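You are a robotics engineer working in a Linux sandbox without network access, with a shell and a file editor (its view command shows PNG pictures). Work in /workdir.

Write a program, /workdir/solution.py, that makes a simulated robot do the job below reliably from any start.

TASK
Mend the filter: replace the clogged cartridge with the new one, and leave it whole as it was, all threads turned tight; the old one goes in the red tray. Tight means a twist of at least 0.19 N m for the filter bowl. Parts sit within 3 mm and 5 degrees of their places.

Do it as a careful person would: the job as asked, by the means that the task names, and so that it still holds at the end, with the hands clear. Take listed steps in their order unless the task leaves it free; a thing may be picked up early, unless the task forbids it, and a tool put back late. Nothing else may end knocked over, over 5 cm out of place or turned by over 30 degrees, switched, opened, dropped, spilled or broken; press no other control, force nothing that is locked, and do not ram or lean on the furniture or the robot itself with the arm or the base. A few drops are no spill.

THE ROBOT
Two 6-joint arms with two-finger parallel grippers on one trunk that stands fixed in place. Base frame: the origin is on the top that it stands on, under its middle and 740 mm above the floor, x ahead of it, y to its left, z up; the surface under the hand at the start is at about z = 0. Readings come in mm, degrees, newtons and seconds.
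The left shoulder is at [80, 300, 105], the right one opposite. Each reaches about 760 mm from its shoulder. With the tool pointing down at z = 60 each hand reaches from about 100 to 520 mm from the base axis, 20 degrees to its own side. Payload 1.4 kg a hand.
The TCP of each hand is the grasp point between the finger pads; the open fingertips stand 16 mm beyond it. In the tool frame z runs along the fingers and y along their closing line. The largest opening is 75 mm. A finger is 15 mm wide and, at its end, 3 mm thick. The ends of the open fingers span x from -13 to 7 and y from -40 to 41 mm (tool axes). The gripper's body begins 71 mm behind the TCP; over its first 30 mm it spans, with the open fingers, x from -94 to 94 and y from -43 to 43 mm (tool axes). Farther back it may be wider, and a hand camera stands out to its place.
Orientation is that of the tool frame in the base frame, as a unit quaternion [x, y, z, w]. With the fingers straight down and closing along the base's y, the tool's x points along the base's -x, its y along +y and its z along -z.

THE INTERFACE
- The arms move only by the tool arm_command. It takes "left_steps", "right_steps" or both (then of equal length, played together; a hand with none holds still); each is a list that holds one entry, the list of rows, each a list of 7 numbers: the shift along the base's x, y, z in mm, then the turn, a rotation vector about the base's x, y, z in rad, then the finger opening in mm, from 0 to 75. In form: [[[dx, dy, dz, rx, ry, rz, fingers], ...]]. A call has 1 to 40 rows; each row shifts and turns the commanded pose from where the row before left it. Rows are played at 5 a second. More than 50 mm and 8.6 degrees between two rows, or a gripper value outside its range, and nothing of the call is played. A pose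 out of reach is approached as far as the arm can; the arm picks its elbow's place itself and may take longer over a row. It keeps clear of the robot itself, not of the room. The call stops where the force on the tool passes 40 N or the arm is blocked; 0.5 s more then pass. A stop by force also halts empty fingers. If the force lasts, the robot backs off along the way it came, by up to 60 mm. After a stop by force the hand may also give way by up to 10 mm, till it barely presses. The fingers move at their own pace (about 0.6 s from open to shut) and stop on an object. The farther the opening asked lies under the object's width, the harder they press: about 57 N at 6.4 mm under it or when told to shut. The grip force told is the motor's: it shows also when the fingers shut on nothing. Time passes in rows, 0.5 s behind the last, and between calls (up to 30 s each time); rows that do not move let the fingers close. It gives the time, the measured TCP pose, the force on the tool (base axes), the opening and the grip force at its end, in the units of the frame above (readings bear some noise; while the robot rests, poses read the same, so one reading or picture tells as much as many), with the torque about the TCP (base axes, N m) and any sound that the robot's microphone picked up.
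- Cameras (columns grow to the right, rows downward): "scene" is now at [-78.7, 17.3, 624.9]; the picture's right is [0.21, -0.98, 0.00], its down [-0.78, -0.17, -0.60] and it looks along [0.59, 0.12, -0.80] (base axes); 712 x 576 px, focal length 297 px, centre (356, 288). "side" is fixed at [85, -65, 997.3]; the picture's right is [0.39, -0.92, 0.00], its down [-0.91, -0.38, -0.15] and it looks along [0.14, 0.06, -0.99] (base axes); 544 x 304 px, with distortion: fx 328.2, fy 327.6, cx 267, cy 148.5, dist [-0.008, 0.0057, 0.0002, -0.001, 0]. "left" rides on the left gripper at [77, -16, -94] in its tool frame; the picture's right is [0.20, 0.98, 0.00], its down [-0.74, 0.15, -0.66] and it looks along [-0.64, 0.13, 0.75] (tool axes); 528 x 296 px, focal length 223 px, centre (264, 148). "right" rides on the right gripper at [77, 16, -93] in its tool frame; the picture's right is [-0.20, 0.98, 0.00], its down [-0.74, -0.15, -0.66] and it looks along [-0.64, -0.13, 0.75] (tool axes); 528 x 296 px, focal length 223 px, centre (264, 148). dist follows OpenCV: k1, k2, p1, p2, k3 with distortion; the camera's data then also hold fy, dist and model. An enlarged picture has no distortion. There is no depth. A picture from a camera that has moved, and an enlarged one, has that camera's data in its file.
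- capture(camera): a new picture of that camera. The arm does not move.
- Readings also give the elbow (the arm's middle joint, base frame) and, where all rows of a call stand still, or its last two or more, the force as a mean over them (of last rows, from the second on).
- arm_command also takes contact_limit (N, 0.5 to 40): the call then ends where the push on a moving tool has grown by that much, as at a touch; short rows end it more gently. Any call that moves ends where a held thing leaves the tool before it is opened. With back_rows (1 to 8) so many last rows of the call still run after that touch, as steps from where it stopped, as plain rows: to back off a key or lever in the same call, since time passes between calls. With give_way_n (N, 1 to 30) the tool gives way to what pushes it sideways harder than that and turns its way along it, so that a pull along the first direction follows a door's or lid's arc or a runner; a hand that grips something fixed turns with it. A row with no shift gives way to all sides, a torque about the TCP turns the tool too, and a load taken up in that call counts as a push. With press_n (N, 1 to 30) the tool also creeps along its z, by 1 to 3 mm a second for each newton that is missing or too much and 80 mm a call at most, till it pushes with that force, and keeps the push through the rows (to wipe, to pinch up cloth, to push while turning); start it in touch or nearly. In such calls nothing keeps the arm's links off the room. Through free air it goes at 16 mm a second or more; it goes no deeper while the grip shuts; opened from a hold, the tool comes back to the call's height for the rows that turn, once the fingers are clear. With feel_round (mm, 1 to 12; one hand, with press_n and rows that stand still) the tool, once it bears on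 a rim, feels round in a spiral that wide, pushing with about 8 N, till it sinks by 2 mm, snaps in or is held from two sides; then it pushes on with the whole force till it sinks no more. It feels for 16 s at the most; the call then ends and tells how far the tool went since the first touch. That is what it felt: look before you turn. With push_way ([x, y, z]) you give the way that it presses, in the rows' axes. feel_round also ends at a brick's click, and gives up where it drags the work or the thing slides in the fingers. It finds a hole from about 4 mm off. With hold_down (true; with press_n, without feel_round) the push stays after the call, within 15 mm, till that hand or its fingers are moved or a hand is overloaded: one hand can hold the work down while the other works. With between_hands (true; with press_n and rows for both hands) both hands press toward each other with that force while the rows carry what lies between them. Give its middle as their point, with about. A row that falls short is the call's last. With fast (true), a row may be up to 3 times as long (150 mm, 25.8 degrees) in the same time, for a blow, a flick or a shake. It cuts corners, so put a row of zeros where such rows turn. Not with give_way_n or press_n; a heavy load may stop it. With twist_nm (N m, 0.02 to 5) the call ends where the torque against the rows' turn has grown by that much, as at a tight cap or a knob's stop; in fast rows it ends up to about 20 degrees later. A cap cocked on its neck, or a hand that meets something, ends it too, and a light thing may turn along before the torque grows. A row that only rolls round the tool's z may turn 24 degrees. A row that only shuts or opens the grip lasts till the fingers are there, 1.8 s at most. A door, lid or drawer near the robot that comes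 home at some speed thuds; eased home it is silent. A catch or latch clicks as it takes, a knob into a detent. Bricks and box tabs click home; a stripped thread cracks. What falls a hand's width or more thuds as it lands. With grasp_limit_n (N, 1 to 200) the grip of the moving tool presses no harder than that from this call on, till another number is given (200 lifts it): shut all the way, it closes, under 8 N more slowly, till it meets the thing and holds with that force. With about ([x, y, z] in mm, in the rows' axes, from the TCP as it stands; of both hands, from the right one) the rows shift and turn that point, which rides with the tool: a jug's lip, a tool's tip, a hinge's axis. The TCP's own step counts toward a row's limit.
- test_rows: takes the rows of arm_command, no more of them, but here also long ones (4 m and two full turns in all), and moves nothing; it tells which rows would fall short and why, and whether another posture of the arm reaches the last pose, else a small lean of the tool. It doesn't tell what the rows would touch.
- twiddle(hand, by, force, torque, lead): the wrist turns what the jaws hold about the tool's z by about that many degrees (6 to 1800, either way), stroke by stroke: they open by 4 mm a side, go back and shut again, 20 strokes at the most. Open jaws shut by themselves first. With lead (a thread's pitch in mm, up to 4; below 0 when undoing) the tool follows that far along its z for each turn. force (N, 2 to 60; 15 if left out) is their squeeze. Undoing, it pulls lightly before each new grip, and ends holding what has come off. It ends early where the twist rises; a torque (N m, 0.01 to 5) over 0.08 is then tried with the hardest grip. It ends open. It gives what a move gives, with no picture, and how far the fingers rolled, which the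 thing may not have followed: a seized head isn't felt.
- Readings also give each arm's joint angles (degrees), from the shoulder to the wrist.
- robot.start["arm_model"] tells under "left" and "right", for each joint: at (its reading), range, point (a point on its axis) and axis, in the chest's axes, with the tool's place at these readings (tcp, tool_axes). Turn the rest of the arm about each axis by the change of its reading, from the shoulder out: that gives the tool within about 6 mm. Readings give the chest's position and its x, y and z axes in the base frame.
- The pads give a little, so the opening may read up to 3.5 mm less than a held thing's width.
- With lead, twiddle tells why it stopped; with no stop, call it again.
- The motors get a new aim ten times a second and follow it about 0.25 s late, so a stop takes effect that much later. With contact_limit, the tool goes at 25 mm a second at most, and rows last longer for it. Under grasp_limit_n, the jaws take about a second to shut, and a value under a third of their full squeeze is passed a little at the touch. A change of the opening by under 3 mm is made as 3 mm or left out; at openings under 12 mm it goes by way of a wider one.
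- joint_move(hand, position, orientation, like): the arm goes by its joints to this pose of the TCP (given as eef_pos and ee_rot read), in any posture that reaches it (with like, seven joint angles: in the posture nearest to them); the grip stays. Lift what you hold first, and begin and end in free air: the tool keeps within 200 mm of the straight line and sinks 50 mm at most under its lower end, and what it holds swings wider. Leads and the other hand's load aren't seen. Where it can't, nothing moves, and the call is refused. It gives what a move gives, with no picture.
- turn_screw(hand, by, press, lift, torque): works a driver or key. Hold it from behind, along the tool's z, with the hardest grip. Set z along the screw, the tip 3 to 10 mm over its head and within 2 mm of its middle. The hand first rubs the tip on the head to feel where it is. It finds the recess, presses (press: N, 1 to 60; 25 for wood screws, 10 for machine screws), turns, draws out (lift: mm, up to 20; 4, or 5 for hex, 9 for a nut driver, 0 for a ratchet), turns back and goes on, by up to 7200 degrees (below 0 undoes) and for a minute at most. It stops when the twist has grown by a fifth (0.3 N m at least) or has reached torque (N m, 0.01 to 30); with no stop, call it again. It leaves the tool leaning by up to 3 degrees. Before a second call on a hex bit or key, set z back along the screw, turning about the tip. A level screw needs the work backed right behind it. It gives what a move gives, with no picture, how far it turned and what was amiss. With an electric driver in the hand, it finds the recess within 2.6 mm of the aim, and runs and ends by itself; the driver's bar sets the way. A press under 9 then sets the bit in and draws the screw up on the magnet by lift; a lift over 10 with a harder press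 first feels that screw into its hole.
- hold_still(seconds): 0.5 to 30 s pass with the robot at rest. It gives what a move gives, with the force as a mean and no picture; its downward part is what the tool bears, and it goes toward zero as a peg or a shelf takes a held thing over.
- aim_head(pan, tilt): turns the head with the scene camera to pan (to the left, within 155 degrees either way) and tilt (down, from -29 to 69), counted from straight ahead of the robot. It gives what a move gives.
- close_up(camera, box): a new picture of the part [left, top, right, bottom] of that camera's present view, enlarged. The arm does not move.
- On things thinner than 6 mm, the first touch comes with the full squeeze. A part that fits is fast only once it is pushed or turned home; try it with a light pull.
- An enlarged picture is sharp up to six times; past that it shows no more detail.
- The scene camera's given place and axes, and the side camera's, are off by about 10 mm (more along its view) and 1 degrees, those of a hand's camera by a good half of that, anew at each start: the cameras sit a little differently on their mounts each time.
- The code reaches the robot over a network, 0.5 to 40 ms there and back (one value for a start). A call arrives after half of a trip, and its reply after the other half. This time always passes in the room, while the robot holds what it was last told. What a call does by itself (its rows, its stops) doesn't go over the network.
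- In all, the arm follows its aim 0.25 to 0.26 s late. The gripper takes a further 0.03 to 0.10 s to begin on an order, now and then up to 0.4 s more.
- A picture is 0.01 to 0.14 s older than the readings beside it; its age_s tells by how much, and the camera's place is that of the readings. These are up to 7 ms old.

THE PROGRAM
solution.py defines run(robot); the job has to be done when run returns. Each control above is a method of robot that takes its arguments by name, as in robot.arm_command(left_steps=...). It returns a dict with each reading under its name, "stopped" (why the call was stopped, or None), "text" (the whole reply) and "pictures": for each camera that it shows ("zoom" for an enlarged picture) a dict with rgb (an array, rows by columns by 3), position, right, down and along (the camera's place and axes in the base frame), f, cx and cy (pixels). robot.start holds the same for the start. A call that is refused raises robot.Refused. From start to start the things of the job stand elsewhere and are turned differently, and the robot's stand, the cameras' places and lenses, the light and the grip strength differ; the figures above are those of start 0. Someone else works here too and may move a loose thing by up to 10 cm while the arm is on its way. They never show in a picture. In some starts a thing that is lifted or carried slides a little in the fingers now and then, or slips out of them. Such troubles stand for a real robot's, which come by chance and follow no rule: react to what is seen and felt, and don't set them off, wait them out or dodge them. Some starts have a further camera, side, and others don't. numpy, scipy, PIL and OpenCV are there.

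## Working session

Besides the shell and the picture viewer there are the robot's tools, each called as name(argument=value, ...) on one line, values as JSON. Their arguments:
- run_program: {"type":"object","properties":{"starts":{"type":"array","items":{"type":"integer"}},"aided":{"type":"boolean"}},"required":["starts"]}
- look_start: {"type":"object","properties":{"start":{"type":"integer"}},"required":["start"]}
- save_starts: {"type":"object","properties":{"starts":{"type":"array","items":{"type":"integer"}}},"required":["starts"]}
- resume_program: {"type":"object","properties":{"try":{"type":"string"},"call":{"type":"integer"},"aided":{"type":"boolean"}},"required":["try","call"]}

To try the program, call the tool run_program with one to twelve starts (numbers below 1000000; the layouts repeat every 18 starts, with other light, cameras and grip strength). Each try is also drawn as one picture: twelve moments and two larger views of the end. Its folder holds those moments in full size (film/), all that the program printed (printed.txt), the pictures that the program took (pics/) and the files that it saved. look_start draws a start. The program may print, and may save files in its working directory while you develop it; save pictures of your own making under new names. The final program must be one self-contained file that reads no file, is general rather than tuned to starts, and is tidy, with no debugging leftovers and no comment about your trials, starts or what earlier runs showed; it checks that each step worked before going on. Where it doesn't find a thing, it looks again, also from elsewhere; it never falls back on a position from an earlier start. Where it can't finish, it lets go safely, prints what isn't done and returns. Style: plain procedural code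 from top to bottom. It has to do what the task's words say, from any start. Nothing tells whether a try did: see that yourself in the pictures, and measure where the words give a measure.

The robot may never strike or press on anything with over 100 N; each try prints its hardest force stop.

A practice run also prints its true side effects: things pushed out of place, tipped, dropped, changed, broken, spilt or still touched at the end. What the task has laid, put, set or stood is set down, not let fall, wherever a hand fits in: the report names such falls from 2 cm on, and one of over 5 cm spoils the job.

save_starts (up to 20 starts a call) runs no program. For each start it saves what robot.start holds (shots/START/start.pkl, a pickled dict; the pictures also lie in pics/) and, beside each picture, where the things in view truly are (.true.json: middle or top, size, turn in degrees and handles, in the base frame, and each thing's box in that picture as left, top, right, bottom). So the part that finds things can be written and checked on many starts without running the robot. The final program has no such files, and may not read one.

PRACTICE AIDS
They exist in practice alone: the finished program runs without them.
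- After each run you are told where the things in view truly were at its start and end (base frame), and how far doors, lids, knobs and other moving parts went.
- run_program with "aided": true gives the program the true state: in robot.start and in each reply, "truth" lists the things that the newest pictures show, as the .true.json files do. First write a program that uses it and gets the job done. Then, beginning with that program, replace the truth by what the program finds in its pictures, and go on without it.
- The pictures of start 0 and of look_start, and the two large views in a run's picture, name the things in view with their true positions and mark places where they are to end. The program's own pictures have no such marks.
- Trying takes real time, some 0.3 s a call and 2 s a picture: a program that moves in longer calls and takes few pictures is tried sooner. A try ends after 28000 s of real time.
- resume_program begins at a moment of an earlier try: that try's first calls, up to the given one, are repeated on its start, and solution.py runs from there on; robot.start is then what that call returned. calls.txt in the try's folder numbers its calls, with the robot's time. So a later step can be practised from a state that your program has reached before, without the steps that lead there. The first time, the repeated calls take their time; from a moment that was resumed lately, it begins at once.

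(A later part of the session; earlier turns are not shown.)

View /workdir/my/m.png

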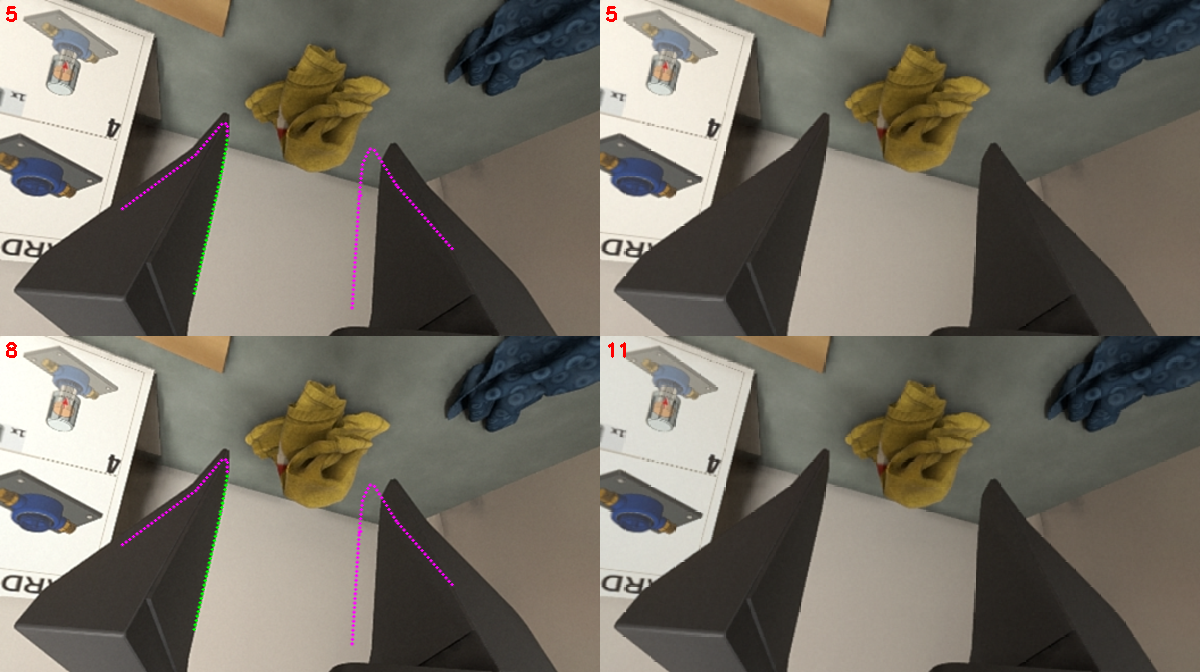

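```bash
cd /workdir; sed -n '84,112p' runs/033_start109/calls.txt | cut -c1-220; awk -F'[[ ]' '$2>=84 && $2<=112' runs/033_start109/log.txt | cut -c1-200; awk -F'[[ ]' '$2>=176 && $2<=186' runs/033_start109/log.txt | cut -c1-200;  awk -F'[[ ]' '$2>=350 && $2<=414' runs/033_start109/log.txt | cut -c1-200 | grep -v "> rest"
```

```text
84 141.0 s arm_command
85 142.7 s arm_command
86 143.4 s arm_command
87 148.6 s arm_command
88 149.7 s arm_command
89 153.9 s arm_command
90 154.6 s arm_command
91 155.3 s arm_command
92 156.0 s arm_command
93 156.8 s arm_command
94 157.5 s arm_command
95 159.0 s arm_command
96 159.7 s arm_command
97 164.8 s arm_command
98 165.6 s arm_command
99 166.3 s arm_command
100 167.4 s arm_command
101 171.5 s arm_command
102 172.3 s arm_command
103 173.0 s arm_command
104 173.7 s arm_command
105 174.4 s arm_command
106 175.1 s arm_command
107 176.8 s arm_command
108 177.6 s arm_command
109 182.7 s arm_command
110 183.8 s arm_command
111 188.0 s arm_command
112 188.7 s arm_command
[84 141.0]    reach(2) left at [309.7  -0.4  84.2] off [ 1.2 -0.6  0.2] [-0.2 -0.4 -0.1] F [-1.1, 1.6, -1.0] T [0.04, 0.04, -0.05] w 75.0 0.0 q [ 55.  31.  75.  76.  91. -63.]
[85 142.7]    set_fingers(1) left at [307.9   0.3  84.3] off [-0.6  0.2  0.3] [-0.   0.1 -0.4] F [-0.7, 0.2, 0.2] T [-0.04, 0.11, -0.02] w 55.2 31.1 q [ 55.  31.  75.  77.  91. -63.]
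[88 149.7]    set_fingers(1) left at [306.4  -1.3  87.2] off [-2.2 -1.4 -6.1] [ 0.2  0.3 -0.7] F [0.1, -0.8, 0.2] T [-0.03, -0.04, -0.02] w 75.0 0.1 q [44. 32. 73. 78. 91. 65.]
[94 157.5]    reach(5) left at [309.8  -0.5  85.4] off [ 1.2 -0.7  1.4] [-0.5 -0.4 -0.2] F [2.0, -2.1, 3.6] T [0.06, 0.07, 0.01] w 75.0 0.0 q [ 55.  31.  75.  76.  91. -63.]
[95 159.0]    set_fingers(1) left at [308.1   1.2  85.3] off [-0.4  1.1  1.3] [ 0.1 -0.2 -0.4] F [1.9, -1.1, 3.5] T [0.14, 0.28, 0.05] w 55.1 30.3 q [ 56.  31.  75.  77.  91. -63.]
[100 167.4]    set_fingers(1) left at [303.1   1.3  87.5] off [-5.4  1.1  2.2] [ 0.3  1.1 -0.4] F [-0.3, 0.3, 2.9] T [0.01, -0.1, 0.01] w 75.0 0.1 q [44. 31. 74. 79. 90. 65.]
[106 175.1]    reach(5) left at [308.3   1.1  85.6] off [-0.2  1.   1.6] [ 0.1 -0.3 -0.1] F [3.5, 0.5, 4.7] T [-0.23, 0.24, 0.04] w 75.0 0.0 q [ 56.  31.  75.  77.  91. -63.]
[107 176.8]    set_fingers(1) left at [306.6   0.5  85.5] off [-2.   0.4  1.5] [-0.   0.1 -0.2] F [3.6, 0.9, 4.8] T [0.08, 0.3, 0.03] w 55.2 30.4 q [ 56.  31.  75.  77.  91. -63.]
[110 183.8]    set_fingers(1) left at [301.3  -2.4  86.4] off [-7.3 -2.6 -8.1] [ 0.4  1.5 -0.6] F [1.1, -1.1, 2.0] T [0.04, -0.04, -0.03] w 75.0 0.1 q [45. 32. 73. 79. 90. 65.]
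[176 296.6]    set_fingers(1) left at [307.5 -10.2  86.6] off [ -1.1 -10.4  -7.2] [-1.6  0.6 -1.7] F [0.7, 0.0, 3.1] T [0.08, -0.01, -0.03] w 74.9 0.1 q [45. 32. 72. 77. 89. 64.]
[176 296.6]    TROUBLE the bowl does not come loose
[176 296.6]   TROUBLE the bowl does not come loose
[176 296.6]  > take_stock
[177 297.8]   > rest left
[178 301.3]   > rest right
[179 301.3]   observe 179 scene ['head', 'board'] share 1.00 [-0.   1.4  0.1] [-0.  0. -0.]
[179 301.3]   > search tray
[179 301.3]    > rest left
[179 301.3]    > rest right
[179 301.3]    > find_tray scene
[180 301.3]     observe 180 scene ['tray'] share 0.98 [-0.  -0.1  0. ] [ 0. -0.  0.]
[181 301.3]   observe 181 scene ['new'] share 0.91 [-0.  -0.2 -0.1] [ 0. -0.  0.] new: est [   1.1 -249.5   47.2] tilt 0.4 ERR [-0.9 -0.5  0.2] true tilt 0
[181 301.3]  > remove_bowl
[181 301.3]   > unscrew
[181 301.3]    > rest right
[182 302.7]    set_fingers(1) left at [285.3 359.1 237.8] off [ 3.3 -0.  -2.3] [ 0.2 -0.1  0.2] F [-0.1, 0.1, 0.2] T [-0.01, -0.02, 0.07] w 75.0 0.0 q [-13. -15.  93.  80.  91.   2.]
[184 305.9]    observe 184 left ['head', 'board'] share 0.99 [-0.1  0.7 -0.8] [0.2 0.1 0. ]
[185 305.9]    observe 185 left ['bowl'] share 0.72 [-0.1  0.  -0.2] [ 0. -0. -0.] bowl: est [  0.9  -1.  105.6] tilt 0.0 ERR [ 1.9 -2.  -1.4] true tilt 0
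[185 305.9]    observe 185 left ['bowl'] share 0.71 [-0.1  0.1 -0. ] [ 0. -0. -0.] bowl: est [  0.8  -0.9 105.9] tilt 0.0 ERR [ 1.8 -1.9 -1.1] true tilt 0
[185 305.9]    observe 185 left ['bowl'] share 0.72 [-0.1  0.2  0.1] [0. 0. 0.] bowl: est [  0.7  -0.8 106.1] tilt 0.1 ERR [ 1.7 -1.8 -0.9] true tilt 0
[350 569.7]    set_fingers(1) left at [301.   -8.8  86.8] off [-7.8 -8.1 -7.9] [-1.3  1.  -2.2] F [1.4, -1.3, 2.6] T [0.05, -0.07, 0.0] w 75.0 0.1 q [45. 32. 73. 78. 89. 64.]
[350 569.7]    TROUBLE the bowl does not come loose
[350 569.7]   TROUBLE the bowl does not come loose
[350 569.7]  > take_stock
[353 574.5]   observe 353 scene ['head', 'board'] share 0.95 [-0.   0.9  0.1] [ 0.  0. -0.]
[353 574.5]   > search tray
[353 574.5]    > find_tray scene
[354 574.5]     observe 354 scene ['tray'] share 1.00 [-0. -0.  0.] [0. 0. 0.]
[355 574.5]   observe 355 scene ['new'] share 0.91 [-0.  -0.2 -0.1] [ 0. -0.  0.] new: est [   1.  -249.8   47.4] tilt 0.4 ERR [-2.  -0.8  0.4] true tilt 0
[355 574.5]  > remove_bowl
[355 574.5]   > unscrew
[356 575.8]    set_fingers(1) right at [ 281.4 -358.5  238.8] off [0. 0. 0.] [0. 0. 0.] F [-0.2, 0.6, 0.4] T [0.0, 0.03, 0.02] w 75.0 0.0 q [-15. -15.  93.  81.  88.   1.]
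[358 579.0]    observe 358 right ['head', 'board'] share 1.00 [1.8 0.2 0.3] [ 0.1 -0.1 -0.1]
[359 579.0]    observe 359 right ['bowl'] share 0.56 [-0.   0.1 -0.4] [-0. -0.  0.] bowl: est [  0.7   0.2 104.5] tilt 0.3 ERR [ 0.7  0.2 -2.5] true tilt 0
[359 579.0]    observe 359 right ['bowl'] share 0.60 [-0.   0.  -0.2] [-0. -0.  0.] bowl: est [  0.2   0.1 105.1] tilt 0.3 ERR [ 0.2  0.1 -1.9] true tilt 0
[359 579.0]    observe 359 right ['bowl'] share 0.63 [ 0. -0.  0.] [-0.  0. -0.] bowl: est [ -0.2  -0.1 105.8] tilt 0.4 ERR [-0.2 -0.1 -1.2] true tilt 0
[361 581.2]    reach(2) right at [307.1  -3.1 165.1] off [-0.7 -0.4 -1.7] [-0.2  0.1 -0.3] F [-1.0, -0.8, -0.4] T [0.03, 0.03, 0.05] w 75.0 0.0 q [49. 28. 60. 85. 88.  0.]
[364 583.8]    reach(3) right at [308.6  -1.  133.3] off [ 0.3  0.9 -0.6] [0.1 0.1 0.3] F [0.1, 0.6, 1.4] T [0.01, -0.03, -0.03] w 75.0 0.0 q [49. 33. 59. 86. 88. -0.]
[366 585.6]    reach(2) right at [309.4  -0.9  87.8] off [ 0.6  0.5 -1.2] [-0.   0.3  0.2] F [-0.1, 0.6, 0.1] T [0.0, 0.02, -0.04] w 75.0 0.1 q [49. 38. 62. 83. 88. -0.]
[367 585.6]    observe 367 right ['head', 'board'] share 0.98 [-0.3  1.2  2.3] [ 0.4 -0.3  0. ]
[372 590.9]    reach(4) right at [310.2  -1.2  85. ] off [0.8 0.7 1. ] [ 0.5 -0.4 -0.3] F [2.1, 0.4, 2.8] T [-0.08, 0.13, 0.01] w 74.9 0.0 q [43. 30. 76. 77. 88. 65.]
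[373 592.6]    set_fingers(1) right at [307.8  -2.   84.9] off [-1.6 -0.   0.9] [-0.   0.2 -0.1] F [-0.7, -1.0, 2.1] T [0.21, -0.12, -0.06] w 55.0 30.7 q [43. 31. 75. 78. 88. 64.]
[379 606.0]    set_fingers(1) right at [305.8  -6.3  87.6] off [-3.6 -4.4  2.7] [-1.2  0.8 -0.1] F [0.6, 1.2, 1.3] T [-0.03, 0.01, 0.0] w 74.9 0.1 q [ 55.  31.  75.  80.  88. -64.]
[383 610.8]    observe 383 right ['head', 'board'] share 0.98 [ 0.3  0.1 -2.3] [-0.3  0.2 -0.1]
[383 610.8]   > pick bowl 80
[384 612.0]    set_fingers(1) right at [304.4  -7.2 172.9] off [-3.8 -3.5 -8.4] [-1.9  1.4  0.1] F [0.3, -0.1, 1.0] T [-0.02, 0.02, -0.01] w 74.9 0.0 q [49. 26. 60. 86. 88.  0.]
[386 613.2]    observe 386 right ['head', 'board'] share 0.98 [0.2 0.2 0.7] [ 0.1 -0.1  0. ]
[387 613.2]    observe 387 right ['bowl'] share 0.73 [ 0.1  0.1 -0.4] [-0. -0.  0.] bowl: est [  0.    0.4 105.4] tilt 0.6 ERR [ 0.   0.4 -1.6] true tilt 0
[387 613.2]    observe 387 right ['bowl'] share 0.72 [ 0.1  0.1 -0.2] [ 0. -0.  0.] bowl: est [ -0.1   0.3 105.6] tilt 0.6 ERR [-0.1  0.3 -1.4] true tilt 0
[387 613.2]    observe 387 right ['bowl'] share 0.71 [ 0.  0. -0.] [ 0. -0.  0.] bowl: est [ -0.2   0.2 105.9] tilt 0.5 ERR [-0.2  0.2 -1.1] true tilt 0
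[389 615.1]    reach(2) right at [306.5  -3.7 167.9] off [-1.   0.4 -2.3] [-0.2  0.1 -0.1] F [-0.4, 0.6, -0.3] T [0.02, 0.0, -0.02] w 74.9 0.0 q [49. 15. 78. 68. 88.  0.]
[390 616.4]    reach(1) right at [308.   -2.4 138.1] off [0.5 1.7 0.9] [-0.1 -0.  -0.2] F [1.6, 2.4, 0.9] T [-0.06, 0.05, -0.04] w 74.9 0.1 q [49. 15. 85. 61. 88.  0.]
[392 617.8]    reach(2) right at [307.3  -3.9 132.8] off [-0.2  0.2 -0.4] [-0.2  0.1 -0.3] F [-1.1, -0.6, -0.8] T [-0.04, -0.05, -0.02] w 74.9 0.0 q [49. 15. 87. 60. 88.  0.]
[393 619.5]    set_fingers(1) right at [307.1  -4.4 133. ] off [-0.4 -0.3 -0.2] [ 0.4 -0.1 -0. ] F [-0.3, -0.5, 0.1] T [0.0, -0.03, 0.02] w 54.8 30.6 q [49. 14. 88. 59. 88.  0.]
[395 621.6]   observe 395 right ['bowl'] share 0.41 [ 0.   0.1 -0.2] [ 0.   0.  -0.1] bowl: est [ -9.1  -8.8 146.4] tilt 9.1 ERR [-7.1 -7.8 -1.6] true tilt 2
[395 621.6]   observe 395 right ['bowl'] share 0.65 [-0.  -0.   0.1] [ 0. -0. -0.] bowl: est [ -6.1  -6.3 148.1] tilt 2.0 ERR [-4.1 -5.3  0.1] true tilt 2
[395 621.6]   > park bowl
[395 621.6]    > set_down bowl board
[397 625.4]     observe 397 right ['head', 'board'] share 0.78 [ 1.2 -0.4  0.5] [ 0.1 -0.2 -0.2]
[398 625.4]     observe 398 right ['bowl'] share 0.64 [-0.  -0.   0.1] [0. 0. 0.] bowl: est [  87.2 -171.3  108.8] tilt 2.7 ERR [  85.2 -169.3   -2.2] true tilt 3
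[398 625.4]     observe 398 right ['bowl'] share 0.63 [ 0.1  0.  -0.1] [ 0.  0. -0.] bowl: est [  87.2 -171.3  109. ] tilt 2.7 ERR [  85.2 -169.3   -2. ] true tilt 3
[403 631.6]     reach(5) right at [ 398.1 -171.3  125.2] off [14.5 -4.1 37.1] [ 0.5 -7.4 -1.2] F [-0.7, -10.2, 23.0] T [1.01, 0.28, -0.15] w 57.7 32.2 q [22.  7. 99. 53. 94.  1.]
[408 635.7]     reach(5) right at [ 398.6 -170.5  124.4] off [15.  -3.3 44.3] [ 0.1 -8.2 -1. ] F [-4.2, -9.0, 26.4] T [0.82, 0.15, -0.11] w 58.1 31.8 q [ 23.   7. 100.  52.  95.   1.]
[409 636.6]     press(1) right at [ 398.6 -170.6  123.9] off [15.  -3.4 43.8] [-0.1 -8.3 -1.1] F [-5.4, -9.8, 27.9] T [0.95, 0.1, -0.18] w 58.2 31.6 q [ 23.   7. 100.  51.  95.   1.]
[410 637.3]     press(1) right at [ 398.7 -170.4  124. ] off [15.1 -3.2 43.9] [ 0.1 -8.2 -1. ] F [-3.9, -9.3, 26.5] T [0.9, 0.16, -0.14] w 58.1 31.2 q [ 23.   7. 100.  51.  95.   1.]
[411 637.3]     STOPPED stopped in row 1 (right hand): the force on the tool passed its limit at 104 N (the readings are from after the stop); the commanded pose is now the measured one
[411 637.3]     TEXT ['stops so far: 1, the hardest at 104 N', 'stopped in row 1 (right hand): the force on the tool passed its limit at 104 N (the readings are from after the stop); the commanded pos
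[411 638.4]     set_fingers(1) right at [ 390.9 -170.1   89.7] off [ 7.2 -2.9  9.5] [-2.2 -3.4  0.1] F [1.1, -0.2, 0.3] T [-0.04, -0.01, -0.02] w 75.0 0.0 q [ 23.  10. 102.  51.  95.   1.]
[412 638.4]     TEXT ['stops so far: 1, the hardest at 104 N']
[413 639.8]     observe 413 right ['head', 'board'] share 0.76 [-0.5  0.7 -1.3] [-0.   0.3  0.2]
[414 639.8]     observe 414 right ['bowl'] share 0.18 [0. 0. 0.] [0. 0. 0.] bowl: est [  98.1 -167.    52.5] tilt 0.0 ERR [  92.1 -167.   -58.5] true tilt 5
[414 639.8]     TROUBLE the bowl did not stay where it was set
[414 639.8]    TROUBLE the bowl did not stay where it was set
[414 639.8]   TROUBLE the bowl did not stay where it was set
[414 639.8]  > take_stock
```

```bash
cd /workdir; awk -F'[[ ]' '$2>=262 && $2<=304' runs/033_start124/log.txt | cut -c1-200 | grep -v "> rest"; echo;  awk -F'[[ ]' '$2>=376 && $2<=394' runs/033_start124/log.txt | cut -c1-220 | grep -v "> rest" | head -20; echo; awk -F'[[ ]' '$2>=150 && $2<=176' runs/033_start119/log.txt | cut -c1-200 | grep -v "> rest" | head -30
```

```text
[262 333.5]   press(1) right at [ 239.7 -104.9  132.7] off [-3.  -3.2 -5.7] [-1.6  1.3  0.4] F [0.9, 0.4, 25.9] T [0.22, 0.02, 0.0] w 37.9 51.9 q [ 49.   1. 100.  69.  93.   3.]
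[263 335.8]   press(1) right at [ 241.2 -103.3  138.4] off [-1.5 -1.5 -0. ] [-0.8  0.4  0.4] F [2.2, 2.0, 4.9] T [0.11, 0.01, -0.05] w 37.9 51.2 q [49.  1. 99. 69. 93.  3.]
[264 336.9]   set_fingers(1) right at [ 240.6 -104.   136.8] off [-2.1 -2.3 -1.6] [-1.   0.6  0.3] F [-0.5, 0.6, 1.2] T [0.01, -0.03, 0.02] w 65.8 0.1 q [49.  1. 99. 69. 93.  3.]
[266 338.1]   observe 266 right ['head', 'board'] share 1.00 [-0.3  0.4 -0. ] [0. 0. 0.]
[267 338.1]   observe 267 right ['cap'] share 0.90 [ 0.2  0.3 -0. ] [-0.  0.  0.] cap: est [ -0.4  -1.  125.3] tilt 0.3 ERR [ 1.6 -0.  -0.7] true tilt 1
[267 338.1]   observe 267 right ['cap'] share 0.92 [0.2 0.3 0.1] [-0.  0. -0.] cap: est [ -0.4  -1.1 125.6] tilt 0.2 ERR [ 1.6 -0.1 -0.4] true tilt 1
[267 338.1]   observe 267 right ['cap'] share 0.95 [0.2 0.3 0.2] [-0.  0. -0.] cap: est [ -0.5  -1.1 125.8] tilt 0.2 ERR [ 1.5 -0.1 -0.2] true tilt 1
[267 338.1]  > fit_part bowl 66
[267 338.1]   > pick bowl 30
[268 339.4]    set_fingers(1) right at [ 237.5 -108.8  163.8] off [-5.1 -7.6 -3.8] [-2.   1.   0.3] F [-0.1, -0.2, 0.5] T [-0.02, -0.04, -0.02] w 74.8 0.1 q [49.  1. 93. 76. 93.  3.]
[270 342.6]    observe 270 right ['head', 'board'] share 0.95 [1.3 1.6 0.8] [ 0.1 -0.2  0.2]
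[271 342.6]    observe 271 right ['bowl'] share 0.03 [0. 0. 0.] [0. 0. 0.] bowl: est [  33.5 -240.7   52.3] tilt 0.5 ERR [-72.5 -40.7  -0.7] true tilt 0
[271 342.6]    TROUBLE the bowl is not where it was
[271 342.6]   TROUBLE the bowl is not where it was
[271 342.6]  > take_stock
[274 345.6]   observe 274 scene ['head', 'board'] share 0.98 [0.4 0.5 0.6] [-0.   0.  -0.1]
[274 345.6]   > search tray
[274 345.6]    > find_tray scene
[275 345.6]     observe 275 scene ['tray'] share 0.97 [-0. -0. -0.] [ 0. -0.  0.]
[276 345.6]   observe 276 scene ['bowl'] share 0.00 [0. 0. 0.] [0. 0. 0.] bowl: est [  33.8 -240.5   52.3] tilt 0.5 ERR [-72.2 -40.5  -0.7] true tilt 0
[276 345.6]   > search bowl
[277 345.6]    observe 277 scene ['bowl'] share 0.15 [0. 0. 0.] [0. 0. 0.] bowl: est [ 0.2 -0.  97.5] tilt 0.1 ERR [-105.8  200.    44.5] true tilt 0
[277 345.6]    observe 277 scene ['bowl'] share 0.15 [0. 0. 0.] [0. 0. 0.] bowl: est [  0.2  -0.  102. ] tilt 0.1 ERR [-105.8  200.    49. ] true tilt 0
[277 345.6]    observe 277 scene ['bowl'] share 0.15 [0. 0. 0.] [0. 0. 0.] bowl: est [  0.2  -0.  106.5] tilt 0.1 ERR [-105.8  200.    53.5] true tilt 0
[279 345.6]    observe 279 scene ['bowl'] share 0.67 [-0.   0.1 -0. ] [-0. -0. -0.] bowl: est [ 105.2 -200.2   52.5] tilt 0.4 ERR [-0.8 -0.2 -0.5] true tilt 0
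[279 345.6]    observe 279 scene ['bowl'] share 0.36 [0. 0. 0.] [0. 0. 0.] bowl: est [ 119.2 -204.5   40. ] tilt 90.0 ERR [ 13.2  -4.5 -13. ] true tilt 0
[279 345.6]    observe 279 scene ['bowl'] share 0.33 [0. 0. 0.] [0. 0. 0.] bowl: est [ 127.9 -209.4   40. ] tilt 90.0 ERR [ 21.9  -9.4 -13. ] true tilt 0
[279 345.6]    observe 279 scene ['bowl'] share 0.37 [0. 0. 0.] [0. 0. 0.] bowl: est [ 110.5 -199.5   40. ] tilt 90.0 ERR [  4.5   0.5 -13. ] true tilt 0
[279 345.6]    observe 279 scene ['bowl'] share 0.54 [0. 0. 0.] [-0.  0. -0.] bowl: est [ 102.3 -198.6   52.5] tilt 179.6 ERR [-3.7  1.4 -0.5] true tilt 0
[279 345.6]    observe 279 scene ['bowl'] share 0.29 [0. 0. 0.] [0. 0. 0.] bowl: est [ 119.2 -204.5   40. ] tilt 90.0 ERR [ 13.2  -4.5 -13. ] true tilt 0
[279 345.6]    observe 279 scene ['bowl'] share 0.29 [0. 0. 0.] [0. 0. 0.] bowl: est [ 127.9 -209.4   40. ] tilt 90.0 ERR [ 21.9  -9.4 -13. ] true tilt 0
[279 345.6]    observe 279 scene ['bowl'] share 0.29 [0. 0. 0.] [0. 0. 0.] bowl: est [ 110.5 -199.5   40. ] tilt 90.0 ERR [  4.5   0.5 -13. ] true tilt 0
[280 345.6]   observe 280 scene ['cap'] share 1.00 [ 0.2  0.8 -0.1] [-0.  0. -0.] cap: est [ -0.4  -1.3 122.5] tilt 0.0 ERR [ 1.6 -0.3 -3.5] true tilt 1
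[280 345.6]   observe 280 scene ['cap'] share 1.00 [0.2 0.7 0. ] [-0.  0. -0.] cap: est [ -0.5  -1.3 122.8] tilt 0.1 ERR [ 1.5 -0.3 -3.2] true tilt 1
[280 345.6]   observe 280 scene ['cap'] share 1.00 [0.3 0.7 0.1] [-0.  0. -0.] cap: est [ -0.7  -1.2 123.1] tilt 0.2 ERR [ 1.3 -0.2 -2.9] true tilt 1
[281 345.6]   observe 281 scene ['old'] share 1.00 [-0.1  0.4 -0.2] [-0. -0. -0.] old: est [  6.9 208.   51.4] tilt 179.8 ERR [-1.1 -0.   0.4] true tilt 180
[281 345.6]  > remove_bowl
[281 345.6]  > fit_part cap 118
[281 345.6]   > pick cap 25
[282 351.1]    set_fingers(1) right at [ 280.9 -360.5  237.5] off [-1.4 -1.4 -2.5] [-0.1 -0.1  0.8] F [0.3, 0.5, 0.3] T [0.0, -0.02, -0.01] w 65.8 0.0 q [-15. -16.  93.  77.  93.   1.]
[284 353.9]    observe 284 right ['head', 'board'] share 1.00 [ 0.4 -2.2 -0.7] [-0.3  0.1 -0.2]
[285 353.9]    observe 285 right ['cap'] share 0.96 [ 0.2  0.3 -0.1] [-0.  0.  0.] cap: est [ -0.3  -0.7 125.6] tilt 0.2 ERR [ 1.7  0.3 -0.4] true tilt 1
[285 353.9]    observe 285 right ['cap'] share 0.95 [0.2 0.3 0. ] [-0.  0. -0.] cap: est [ -0.4  -0.7 125.8] tilt 0.2 ERR [ 1.6  0.3 -0.2] true tilt 1
[285 353.9]    observe 285 right ['cap'] share 0.96 [0.2 0.3 0.2] [-0.   0.1 -0. ] cap: est [ -0.4  -0.8 126. ] tilt 0.1 ERR [1.6 0.2 0. ] true tilt 1
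[288 356.4]    reach(3) right at [ 242.2 -101.3  158.8] off [0.6 1.4 0.3] [ 0.1 -0.1  0.1] F [-1.1, -1.4, -1.3] T [0.03, -0.02, 0.01] w 65.8 0.2 q [49.  0. 95. 72. 93.  4.]
[290 358.1]    reach(2) right at [ 241.9 -101.9  140.1] off [ 0.3  0.9 -1.3] [-0.1  0.2  0.1] F [-0.3, 0.5, 0.5] T [0.0, 0.0, 0.02] w 65.8 0.2 q [ 49.  -0. 100.  68.  93.   4.]
[292 359.6]    reach(2) right at [ 241.8 -102.2  136.9] off [ 0.2  0.5 -0.6] [-0.2  0.1 -0.3] F [0.5, 0.2, 0.2] T [-0.03, 0.03, 0.0] w 65.8 0.1 q [ 49.  -0. 101.  67.  93.   4.]
[293 361.2]    set_fingers(1) right at [ 241.8 -102.2  137.4] off [ 0.2  0.5 -0.1] [-0.  -0.1 -0.2] F [-0.7, -0.8, 0.6] T [-0.03, -0.02, 0.03] w 37.8 52.5 q [ 49.  -0. 101.  67.  93.   4.]
[295 362.1]   observe 295 right ['cap'] share 1.00 [-0. -0.  0.] [-0. -0.  0.] cap: est [ -1.9  -1.7 149.7] tilt 0.8 ERR [ 1.1 -0.7 -0.3] true tilt 1
[295 362.1]   observe 295 right ['cap'] share 0.96 [ 0. -0.  0.] [-0.  0.  0.] cap: est [ -1.6  -1.4 149.3] tilt 0.3 ERR [ 1.4 -0.4 -0.7] true tilt 1
[297 363.4]   observe 297 right ['head', 'board'] share 0.98 [-0.9  0.5  0.1] [0.  0.  0.2]
[298 363.4]   observe 298 right ['cap'] share 1.00 [-0. -0.  0.] [-0.  0.  0.] cap: est [ -3.   -2.1 148.8] tilt 0.2 ERR [ 1.  -1.1 -0.2] true tilt 1
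[298 363.4]   observe 298 right ['cap'] share 0.99 [ 0.   0.  -0.1] [ 0. -0. -0.] cap: est [ -3.3  -2.3 149.2] tilt 0.6 ERR [ 0.7 -1.3  0.2] true tilt 1
[300 366.5]   reach(2) right at [ 237.1 -107.2  155.6] off [-0.9 -0.5 -0.9] [ 0.  -0.1  0.5] F [0.8, -0.8, -1.0] T [-0.05, 0.0, 0.01] w 37.8 51.4 q [ 49. -21. 117.  50.  93.   3.]
[301 367.2]   reach(1) right at [ 237.2 -106.7  152.3] off [-0.8 -0.  -0.2] [ 0.1 -0.1  0.3] F [-0.7, -0.8, 0.4] T [-0.02, 0.02, 0.04] w 37.8 51.8 q [ 49. -21. 118.  49.  93.   3.]

[378 449.1]   TROUBLE the cap does not go in
[378 449.1]  > take_stock
[379 450.7]   > park cap
[379 450.7]    > set_down cap board
[381 454.1]     observe 381 right ['head', 'board'] share 0.99 [ 3.8 -0.4  3.5] [ 0.2 -0.7 -0.4]
[382 454.1]     observe 382 right ['cap'] share 1.00 [-0. -0. -0.] [0. 0. 0.] cap: est [  52.7 -274.    80.3] tilt 2.5 ERR [ 3.7  1.  -1.7] true tilt 2
[382 454.1]     observe 382 right ['cap'] share 1.00 [ 0.  -0.  -0.1] [ 0.  0. -0.] cap: est [  52.5 -274.1   80.4] tilt 2.4 ERR [ 3.5  0.9 -1.6] true tilt 2
[384 455.6]     STOPPED stopped in row 1 (right hand): the force on the tool passed its limit at 43 N (the readings are from after the stop); the commanded pose is now the measured one
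[384 455.6]     TEXT ['stops so far: 1, the hardest at 43 N', 'stopped in row 1 (right hand): the force on the tool passed its limit at 43 N (the readings are from after the stop); the commanded pose is now the measured 
[384 456.5]     TROUBLE stopped in row 1 (right hand): the force on the tool passed its limit at 43 N (the readings are from after the stop); the commanded pose is now the measured one
[384 456.5]    TROUBLE stopped in row 1 (right hand): the force on the tool passed its limit at 43 N (the readings are from after the stop); the commanded pose is now the measured one
[384 456.5]   TROUBLE stopped in row 1 (right hand): the force on the tool passed its limit at 43 N (the readings are from after the stop); the commanded pose is now the measured one
[384 456.5]  > take_stock
[385 456.5]   TEXT ['stops so far: 1, the hardest at 43 N']
[385 458.2]   > park cap
[385 458.2]    TROUBLE there is no free spot for the cap
[385 458.2]   TROUBLE there is no free spot for the cap
[385 458.2]  > take_stock
[386 458.2]   TEXT ['stops so far: 1, the hardest at 43 N']
[386 460.3]   > park cap

[150 219.3]     reach(1) left at [271.8  43.3 211.7] off [-0.4 -0.7 -0.1] [-0.   0.2  0.1] F [-0.6, 0.4, -0.2] T [0.02, 0.01, -0.02] w 75.0 0.2 q [ 20.  -9. 150. -53.  29.  90.]
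[151 220.0]     reach(1) left at [272.2  37.9 212.5] off [-0.9 -0.2  0.6] [-0.   0.   0.1] F [-1.4, 1.1, -0.9] T [-0.02, 0.0, -0.02] w 75.0 0.1 q [ 21.  -8. 150. -53.  30.  90.]
[152 222.1]     set_fingers(1) left at [273.1  37.6 212. ] off [-0.  -0.5  0.2] [-0.   0.2  0.1] F [-0.9, 1.0, 0.7] T [0.05, -0.01, 0.01] w 31.0 49.7 q [ 21.  -8. 149. -53.  30.  90.]
[153 223.0]    set_fingers(1) right at [270.1 -34.7 213.3] off [ 0.3 -0.7 -0.2] [0.2 0.1 0.2] F [0.3, 0.4, 0.9] T [-0.04, 0.04, -0.03] w 38.4 50.0 q [ 22. -16. 153. -45.  33.  97.]
[161 229.8]   > discard_old
[161 229.8]    > set_down old tray
[162 229.8]     STOPPED stopped in row 13 (left hand): the held thing left the tool; the commanded pose is now the measured one
[162 229.8]     TEXT ['heard: thud', 'stopped in row 13 (left hand): the held thing left the tool; the commanded pose is now the measured one']
[162 232.9]     TROUBLE stopped in row 13 (left hand): the held thing left the tool; the commanded pose is now the measured one
[162 232.9]    TROUBLE stopped in row 13 (left hand): the held thing left the tool; the commanded pose is now the measured one
[162 232.9]   TROUBLE stopped in row 13 (left hand): the held thing left the tool; the commanded pose is now the measured one
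[162 232.9]  > take_stock
[163 234.2]   set_fingers(1) left at [341.2 134.1 129.9] off [0.1 0.3 0.1] [-0.1  0.2  0.2] F [-0.2, -0.4, -0.4] T [-0.03, -0.02, -0.01] w 75.0 0.1 q [ 19.  -9. 120.  34.  71.  23.]
[165 237.6]   > park cap
[165 237.6]    > set_down cap board
[168 244.6]     observe 168 right ['head', 'board'] share 0.99 [0.3 0.7 1.6] [ 0.3 -0.3 -0.1]
[169 244.6]     observe 169 right ['cap'] share 1.00 [-0. -0.  0.] [ 0. -0.  0.] cap: est [ -53.7 -268.6   50.5] tilt 1.4 ERR [-0.7  0.4  0.5] true tilt 1
[169 244.6]     observe 169 right ['cap'] share 1.00 [-0. -0.  0.] [-0.  0.  0.] cap: est [ -53.5 -268.6   50.3] tilt 1.8 ERR [-0.5  0.4  0.3] true tilt 1
[170 245.8]     reach(1) right at [ 234.9 -268.5   40.7] off [ 1.3  0.7 -0.1] [-0.  -0.2 -0.3] F [-0.8, -0.6, 0.9] T [-0.01, 0.06, 0.0] w 38.4 50.0 q [  8. -20. 139.  48.  92.  20.]
[175 249.4]     reach(5) right at [ 236.5 -268.1   34. ] off [3.  1.  1.3] [ 0.2 -0.8  0.1] F [-3.2, -1.3, 6.5] T [0.29, -0.62, -0.05] w 38.4 49.8 q [  8. -20. 141.  45.  92.  20.]
[176 250.1]     press(1) right at [ 236.4 -268.5   33.8] off [2.9 0.6 1. ] [ 0.2 -0.8  0.1] F [-1.8, -1.8, 9.9] T [0.41, -0.83, -0.04] w 38.4 50.0 q [  8. -20. 141.  45.  92.  20.]
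```

View /workdir/runs/033_start119/film.png

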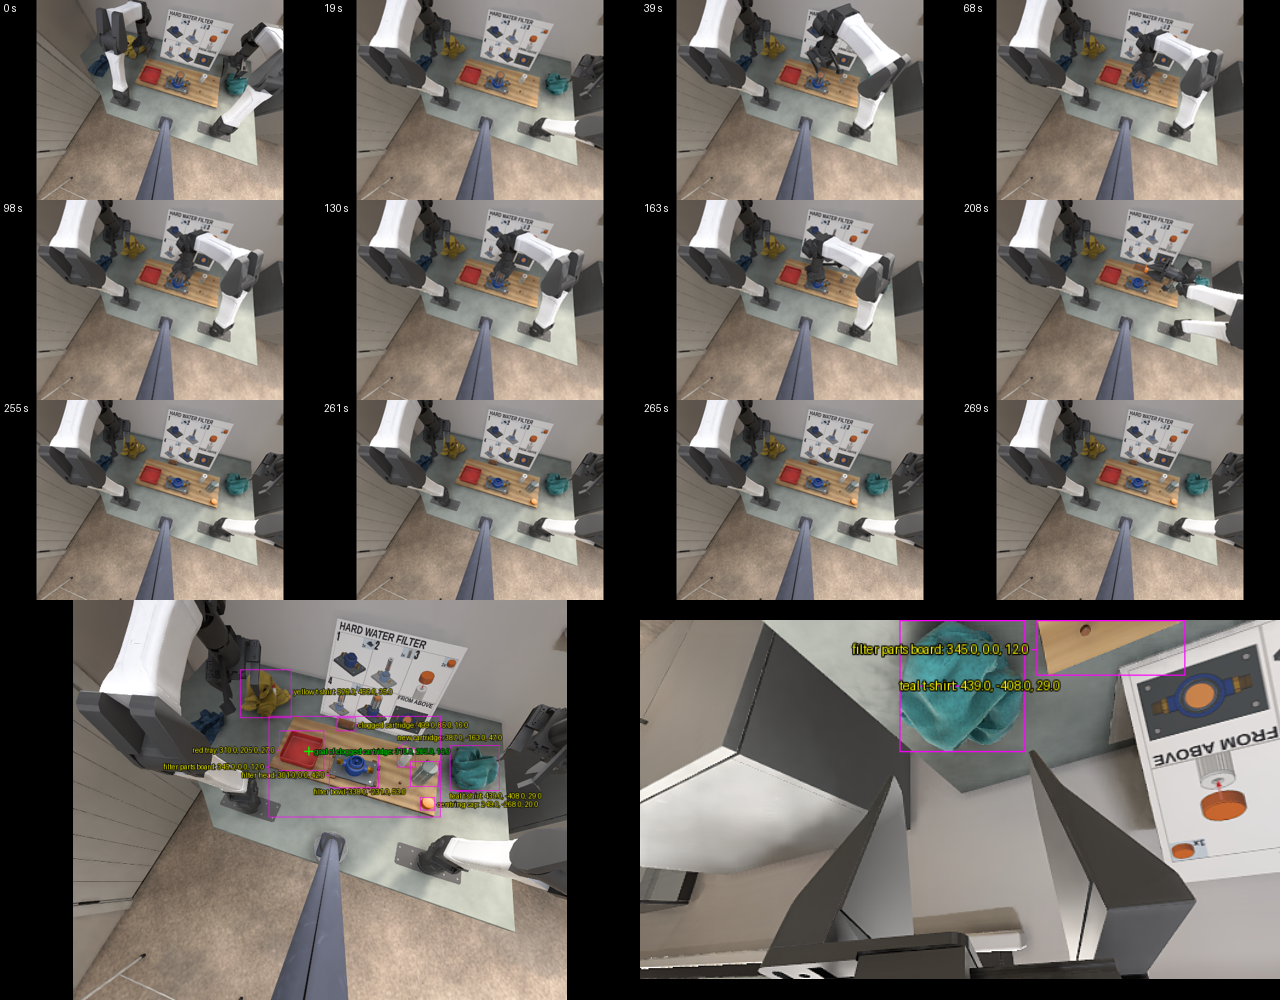

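```bash
cd /workdir; f(){ awk -F'[[ ]' -v a=$2 -v b=$3 '$2>=a && $2<=b' runs/033_start$1/log.txt | grep -v "> rest" | sed -e 's/ T \[.*w / w /' -e 's/share/sh/' -e 's/  */ /g' | awk '{k=$1 $3 $4 $5; if(k!=p)print; p=k}' | cut -c1-170; }; echo 114; f 114 232 262; echo; f 114 311 352; echo 123; f 123 192 240
```

```text
114
[232 300.9] observe 232 right ['cap'] sh 0.91 [ 0. -0. -0.] [-0. 0. 0.] cap: est [ 2.6 -0.7 152.7] tilt 2.6 ERR [-0.4 -0.7 -0.3] true tilt 1
[234 304.8] reach(2) right at [288.2 -6. 153.5] off [ 0.8 -0.5 -1.1] [-0.3 -0.1 0.2] F [0.7, 0.9, -0.2] w 38.6 46.1 q [ 52. 0. 102. 42. 91. 0.]
[238 307.7] reach(4) right at [287.4 -5.3 150.4] off [-0.1 0.1 -0.2] [ 0.1 0.1 -0.2] F [0.2, -0.2, -0.2] w 38.6 45.8 q [ 52. 0. 103. 41. 91. 1.]
[243 314.7] observe 243 right ['head', 'board'] sh 0.97 [-1.1 0.7 -0.1] [-0. 0. 0.2]
[244 314.7] observe 244 right ['cap'] sh 0.91 [-0. -0. 0.] [ 0. 0. -0.] cap: est [ 0.2 0.7 152.4] tilt 0.2 ERR [ 0.2 -2.3 0.4] true tilt 2
[246 318.3] reach(2) right at [286.5 -5.2 154.3] off [-1.1 0.3 -0.3] [ 0.1 -0. 0. ] F [-0.3, 1.0, -0.1] w 38.6 45.2 q [ 53. -0. 102. 41. 91. 1.]
[248 319.8] reach(2) right at [287.2 -5. 150.7] off [-0.4 0.5 0.1] [ 0. -0. -0.] F [-0.6, -0.1, 0.2] w 38.6 45.9 q [ 52. -0. 103. 40. 91. 1.]
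[253 326.7] observe 253 right ['head', 'board'] sh 0.99 [-0.1 0. -0.3] [-0. 0. 0.]
[254 326.7] observe 254 right ['cap'] sh 0.93 [-0. 0. 0.] [-0. 0. -0.] cap: est [ -1. -0.7 152. ] tilt 0.2 ERR [-0. -1.7 -0. ] true tilt 1
[255 329.7] reach(1) right at [290.5 -5.7 153.9] off [ 1.1 0.1 -0.8] [-0.1 -0.1 -0.3] F [2.8, 2.4, 2.0] w 38.6 45.6 q [ 52. 0. 102. 41. 91. 0.]
[257 331.1] reach(2) right at [289. -5.9 151. ] off [-0.4 -0.1 0.3] [-0. 0. 0.2] F [0.7, 0.2, 0.4] w 38.6 45.8 q [ 52. 0. 103. 41. 91. 0.]
[262 338.2] observe 262 right ['head', 'board'] sh 0.98 [-0.1 0.3 0.1] [ 0. -0. 0.]

[311 390.5] reach(4) right at [ 324.6 -238.9 78.5] off [-0.1 0.1 -1. ] [-0. 0.1 -0.1] F [0.4, -0.7, 0.2] w 75.1 0.1 q [ 12. -9. 124. 42. 90. 0.]
[312 392.3] set_fingers(1) right at [ 324.1 -238.6 79.6] off [-0.6 0.4 0.1] [ 0.2 0.2 -0.2] F [-0.8, 0.0, -0.2] w 55.1 26.7 q [ 12. -10. 124. 43. 90. 0.]
[314 393.4] observe 314 right ['bowl'] sh 0.83 [ 0. -0. -0.] [-0. 0. 0.] bowl: est [ 32.8 -240.2 78.6] tilt 2.3 ERR [ 1.8 1.8 -2.4] true tilt 0
[316 397.3] observe 316 right ['head', 'board'] sh 1.00 [ 0.4 -0.7 -1.3] [-0.2 0.2 -0.1]
[317 397.3] observe 317 right ['bowl'] sh 0.77 [-0. -0. 0.] [-0. -0. 0.] bowl: est [ -0.1 -3.4 188. ] tilt 1.6 ERR [-0.1 -0.4 0. ] true tilt 2
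[322 401.9] reach(5) right at [289.5 -1.3 205.5] off [-0.8 0.4 0.4] [ 0.1 -0.1 0. ] F [1.5, 1.0, -1.0] w 55.1 27.1 q [52. 12. 73. 68. 91. 1.]
[325 404.2] observe 325 right ['head', 'board'] sh 1.00 [0.2 0.1 0.1] [ 0. -0. -0.]
[326 404.2] observe 326 right ['bowl'] sh 0.80 [ 0. 0. -0.] [-0. -0. 0.] bowl: est [ -0.7 -0.5 186.9] tilt 0.2 ERR [ 1.3 -0.5 -0.1] true tilt 4
[329 406.9] reach(3) right at [290.4 -1.6 205.2] off [0.3 0.3 0.3] [ 0.2 -0.1 -0. ] F [0.6, -0.1, -0.8] w 55.1 27.1 q [52. 12. 74. 67. 91. 1.]
[332 409.2] observe 332 right ['head', 'board'] sh 1.00 [-0.2 -0. -0. ] [-0. 0. 0.]
[333 409.2] observe 333 right ['bowl'] sh 0.80 [ 0. -0. 0.] [-0. -0. 0.] bowl: est [ -0.3 0.3 191.5] tilt 0.4 ERR [ 0.7 -0.7 0.5] true tilt 4
[337 412.6] reach(4) right at [292.5 -1.5 205. ] off [ 0.2 -0.1 -0. ] [-0.1 -0.1 0.3] F [-0.7, 0.1, -1.8] w 55.1 27.2 q [52. 13. 73. 68. 90. 0.]
[340 414.9] observe 340 right ['head', 'board'] sh 1.00 [-0.3 0.2 0. ] [0. 0. 0.1]
[341 414.9] observe 341 right ['bowl'] sh 0.77 [ 0. 0. -0.] [ 0. 0. -0.] bowl: est [ 1.3 0.1 187.9] tilt 0.7 ERR [ 0.3 -0.9 -0.1] true tilt 3
[346 419.1] reach(5) right at [290. 1.1 204.7] off [ 0.1 0.1 -0.9] [-0.1 0. -0.1] F [-0.3, -3.1, -3.0] w 55.1 26.7 q [52. 16. 68. 72. 90. 1.]
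[352 425.3] press(1) right at [287.7 2.1 135.2] off [-2.2 1.1 1.6] [ 0. -0.3 0. ] F [0.0, 0.4, 4.3] w 55.1 27.1 q [53. 12. 89. 55. 91. 1.]
123
[193 261.8] reach(4) right at [381.2 -95.9 72.4] off [0.6 0.2 0.5] [ 0.1 0. -0.1] F [0.2, -0.3, -0.7] w 57.9 0.0 q [34. 25. 85. 58. 92. -4.]
[194 264.1] set_fingers(1) right at [380.8 -96.1 73.2] off [0.2 0. 1.2] [-0.1 -0.1 0.1] F [0.8, 0.1, -0.9] w 31.1 25.7 q [34. 25. 84. 58. 93. -4.]
[196 265.0] observe 196 right ['new'] sh 0.88 [-0. 0. 0.] [ 0. 0. -0.] new: est [87.6 6.8 74.6] tilt 0.8 ERR [-0.4 0.8 0.6] true tilt 1
[198 267.2] observe 198 right ['head', 'board'] sh 1.00 [-0. -0.9 -0.4] [-0.2 -0. -0.2]
[199 267.2] observe 199 right ['new'] sh 0.90 [-0. -0. 0.] [ 0. 0. -0.] new: est [ 1. 1.3 118.1] tilt 0.1 ERR [-0. -0.7 1.1] true tilt 0
[202 269.9] reach(3) right at [ 292. -101. 136.3] off [ 0.1 0.6 -0.7] [-0.1 0.1 -0. ] F [0.0, -1.4, -0.4] w 31.1 25.4 q [43. 8. 92. 67. 93. -4.]
[205 271.8] observe 205 right ['head', 'board'] sh 0.96 [-0.9 0.6 -0.3] [-0. 0.1 0.1]
[206 271.8] observe 206 right ['new'] sh 0.91 [-0. -0. 0.] [-0. 0. 0.] new: est [ -0.2 0.4 120.1] tilt 0.1 ERR [-0.2 -1.6 0.1] true tilt 1
[211 275.9] reach(5) right at [ 292.1 -102. 136.4] off [-0. -0.2 -0.6] [0. 0.1 0.1] F [-0.1, 0.4, -0.8] w 31.1 26.0 q [42. 8. 93. 67. 92. -4.]
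[214 277.8] observe 214 right ['head', 'board'] sh 0.99 [-0.1 0.6 0.5] [ 0.1 -0.1 0.1]
[215 277.8] observe 215 right ['new'] sh 0.92 [-0. -0. 0.] [-0. -0. 0.] new: est [ -0.9 0.2 121. ] tilt 0.6 ERR [ 0.1 -0.8 1. ] true tilt 1
[220 281.9] reach(5) right at [ 295.2 -102.1 136.2] off [ 1. -0.2 -0.7] [-0.1 0. -0. ] F [0.1, -0.3, 0.0] w 31.1 25.8 q [42. 8. 92. 67. 93. -4.]
[223 283.9] observe 223 right ['head', 'board'] sh 0.99 [-0.6 0. -0.5] [-0.1 0.1 0.1]
[224 283.9] observe 224 right ['new'] sh 0.89 [-0. -0. 0.] [-0. 0. 0.] new: est [ 1.6 -1.6 117.8] tilt 1.2 ERR [-1.4 -1.6 -0.2] true tilt 1
[226 285.9] reach(2) right at [290.6 -99.7 136.8] off [-0.4 0.3 -0.1] [ 0.3 -0.1 0.2] F [1.7, 0.5, 1.0] w 31.1 25.8 q [43. 6. 94. 65. 92. -3.]
[229 287.8] observe 229 right ['head', 'board'] sh 1.00 [ 1. -0.5 0.3] [ 0. -0.1 -0.1]
[230 287.8] observe 230 right ['new'] sh 0.88 [-0. -0. 0.] [-0. 0. 0.] new: est [ -2.2 1.8 119.9] tilt 0.9 ERR [-0.2 -0.2 0.9] true tilt 1
[232 289.9] reach(2) right at [ 290.8 -104. 136.3] off [-0.2 0.1 -0.3] [0.2 0. 0.2] F [-1.7, -0.8, -2.1] w 31.1 25.6 q [42. 4. 97. 63. 92. -4.]
[235 292.5] press(1) right at [ 291.1 -104. 117.1] off [0.2 0. 0.5] [ 0.2 -0. 0. ] F [-0.5, 0.8, 2.9] w 31.1 25.6 q [ 42. 4. 101. 58. 92. -4.]
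[236 293.4] press(1) right at [ 290.2 -103.8 116.7] off [-0.7 0.3 0.1] [0.2 0. 0.3] F [0.1, -0.1, 5.8] w 31.1 25.7 q [ 42. 4. 101. 58. 92. -4.]
[237 294.6] press(1) right at [ 289.2 -103. 116.1] off [-1.8 1.1 -0.5] [0.3 0.2 0.4] F [1.0, 0.1, 10.6] w 31.1 26.0 q [ 42. 4. 101. 58. 92. -4.]
[238 296.1] press(1) right at [ 290. -103.2 117.3] off [-0.9 0.9 0.7] [ 0.4 -0.3 0.4] F [1.1, 1.2, 3.3] w 31.1 25.8 q [ 42. 4. 101. 58. 92. -4.]
[239 297.2] set_fingers(1) right at [ 289.8 -104. 115.9] off [-1.1 0. -0.7] [0.1 0.2 0.3] F [0.3, -0.4, 0.2] w 58.1 0.2 q [ 42. 4. 101. 58. 92. -4.]
```

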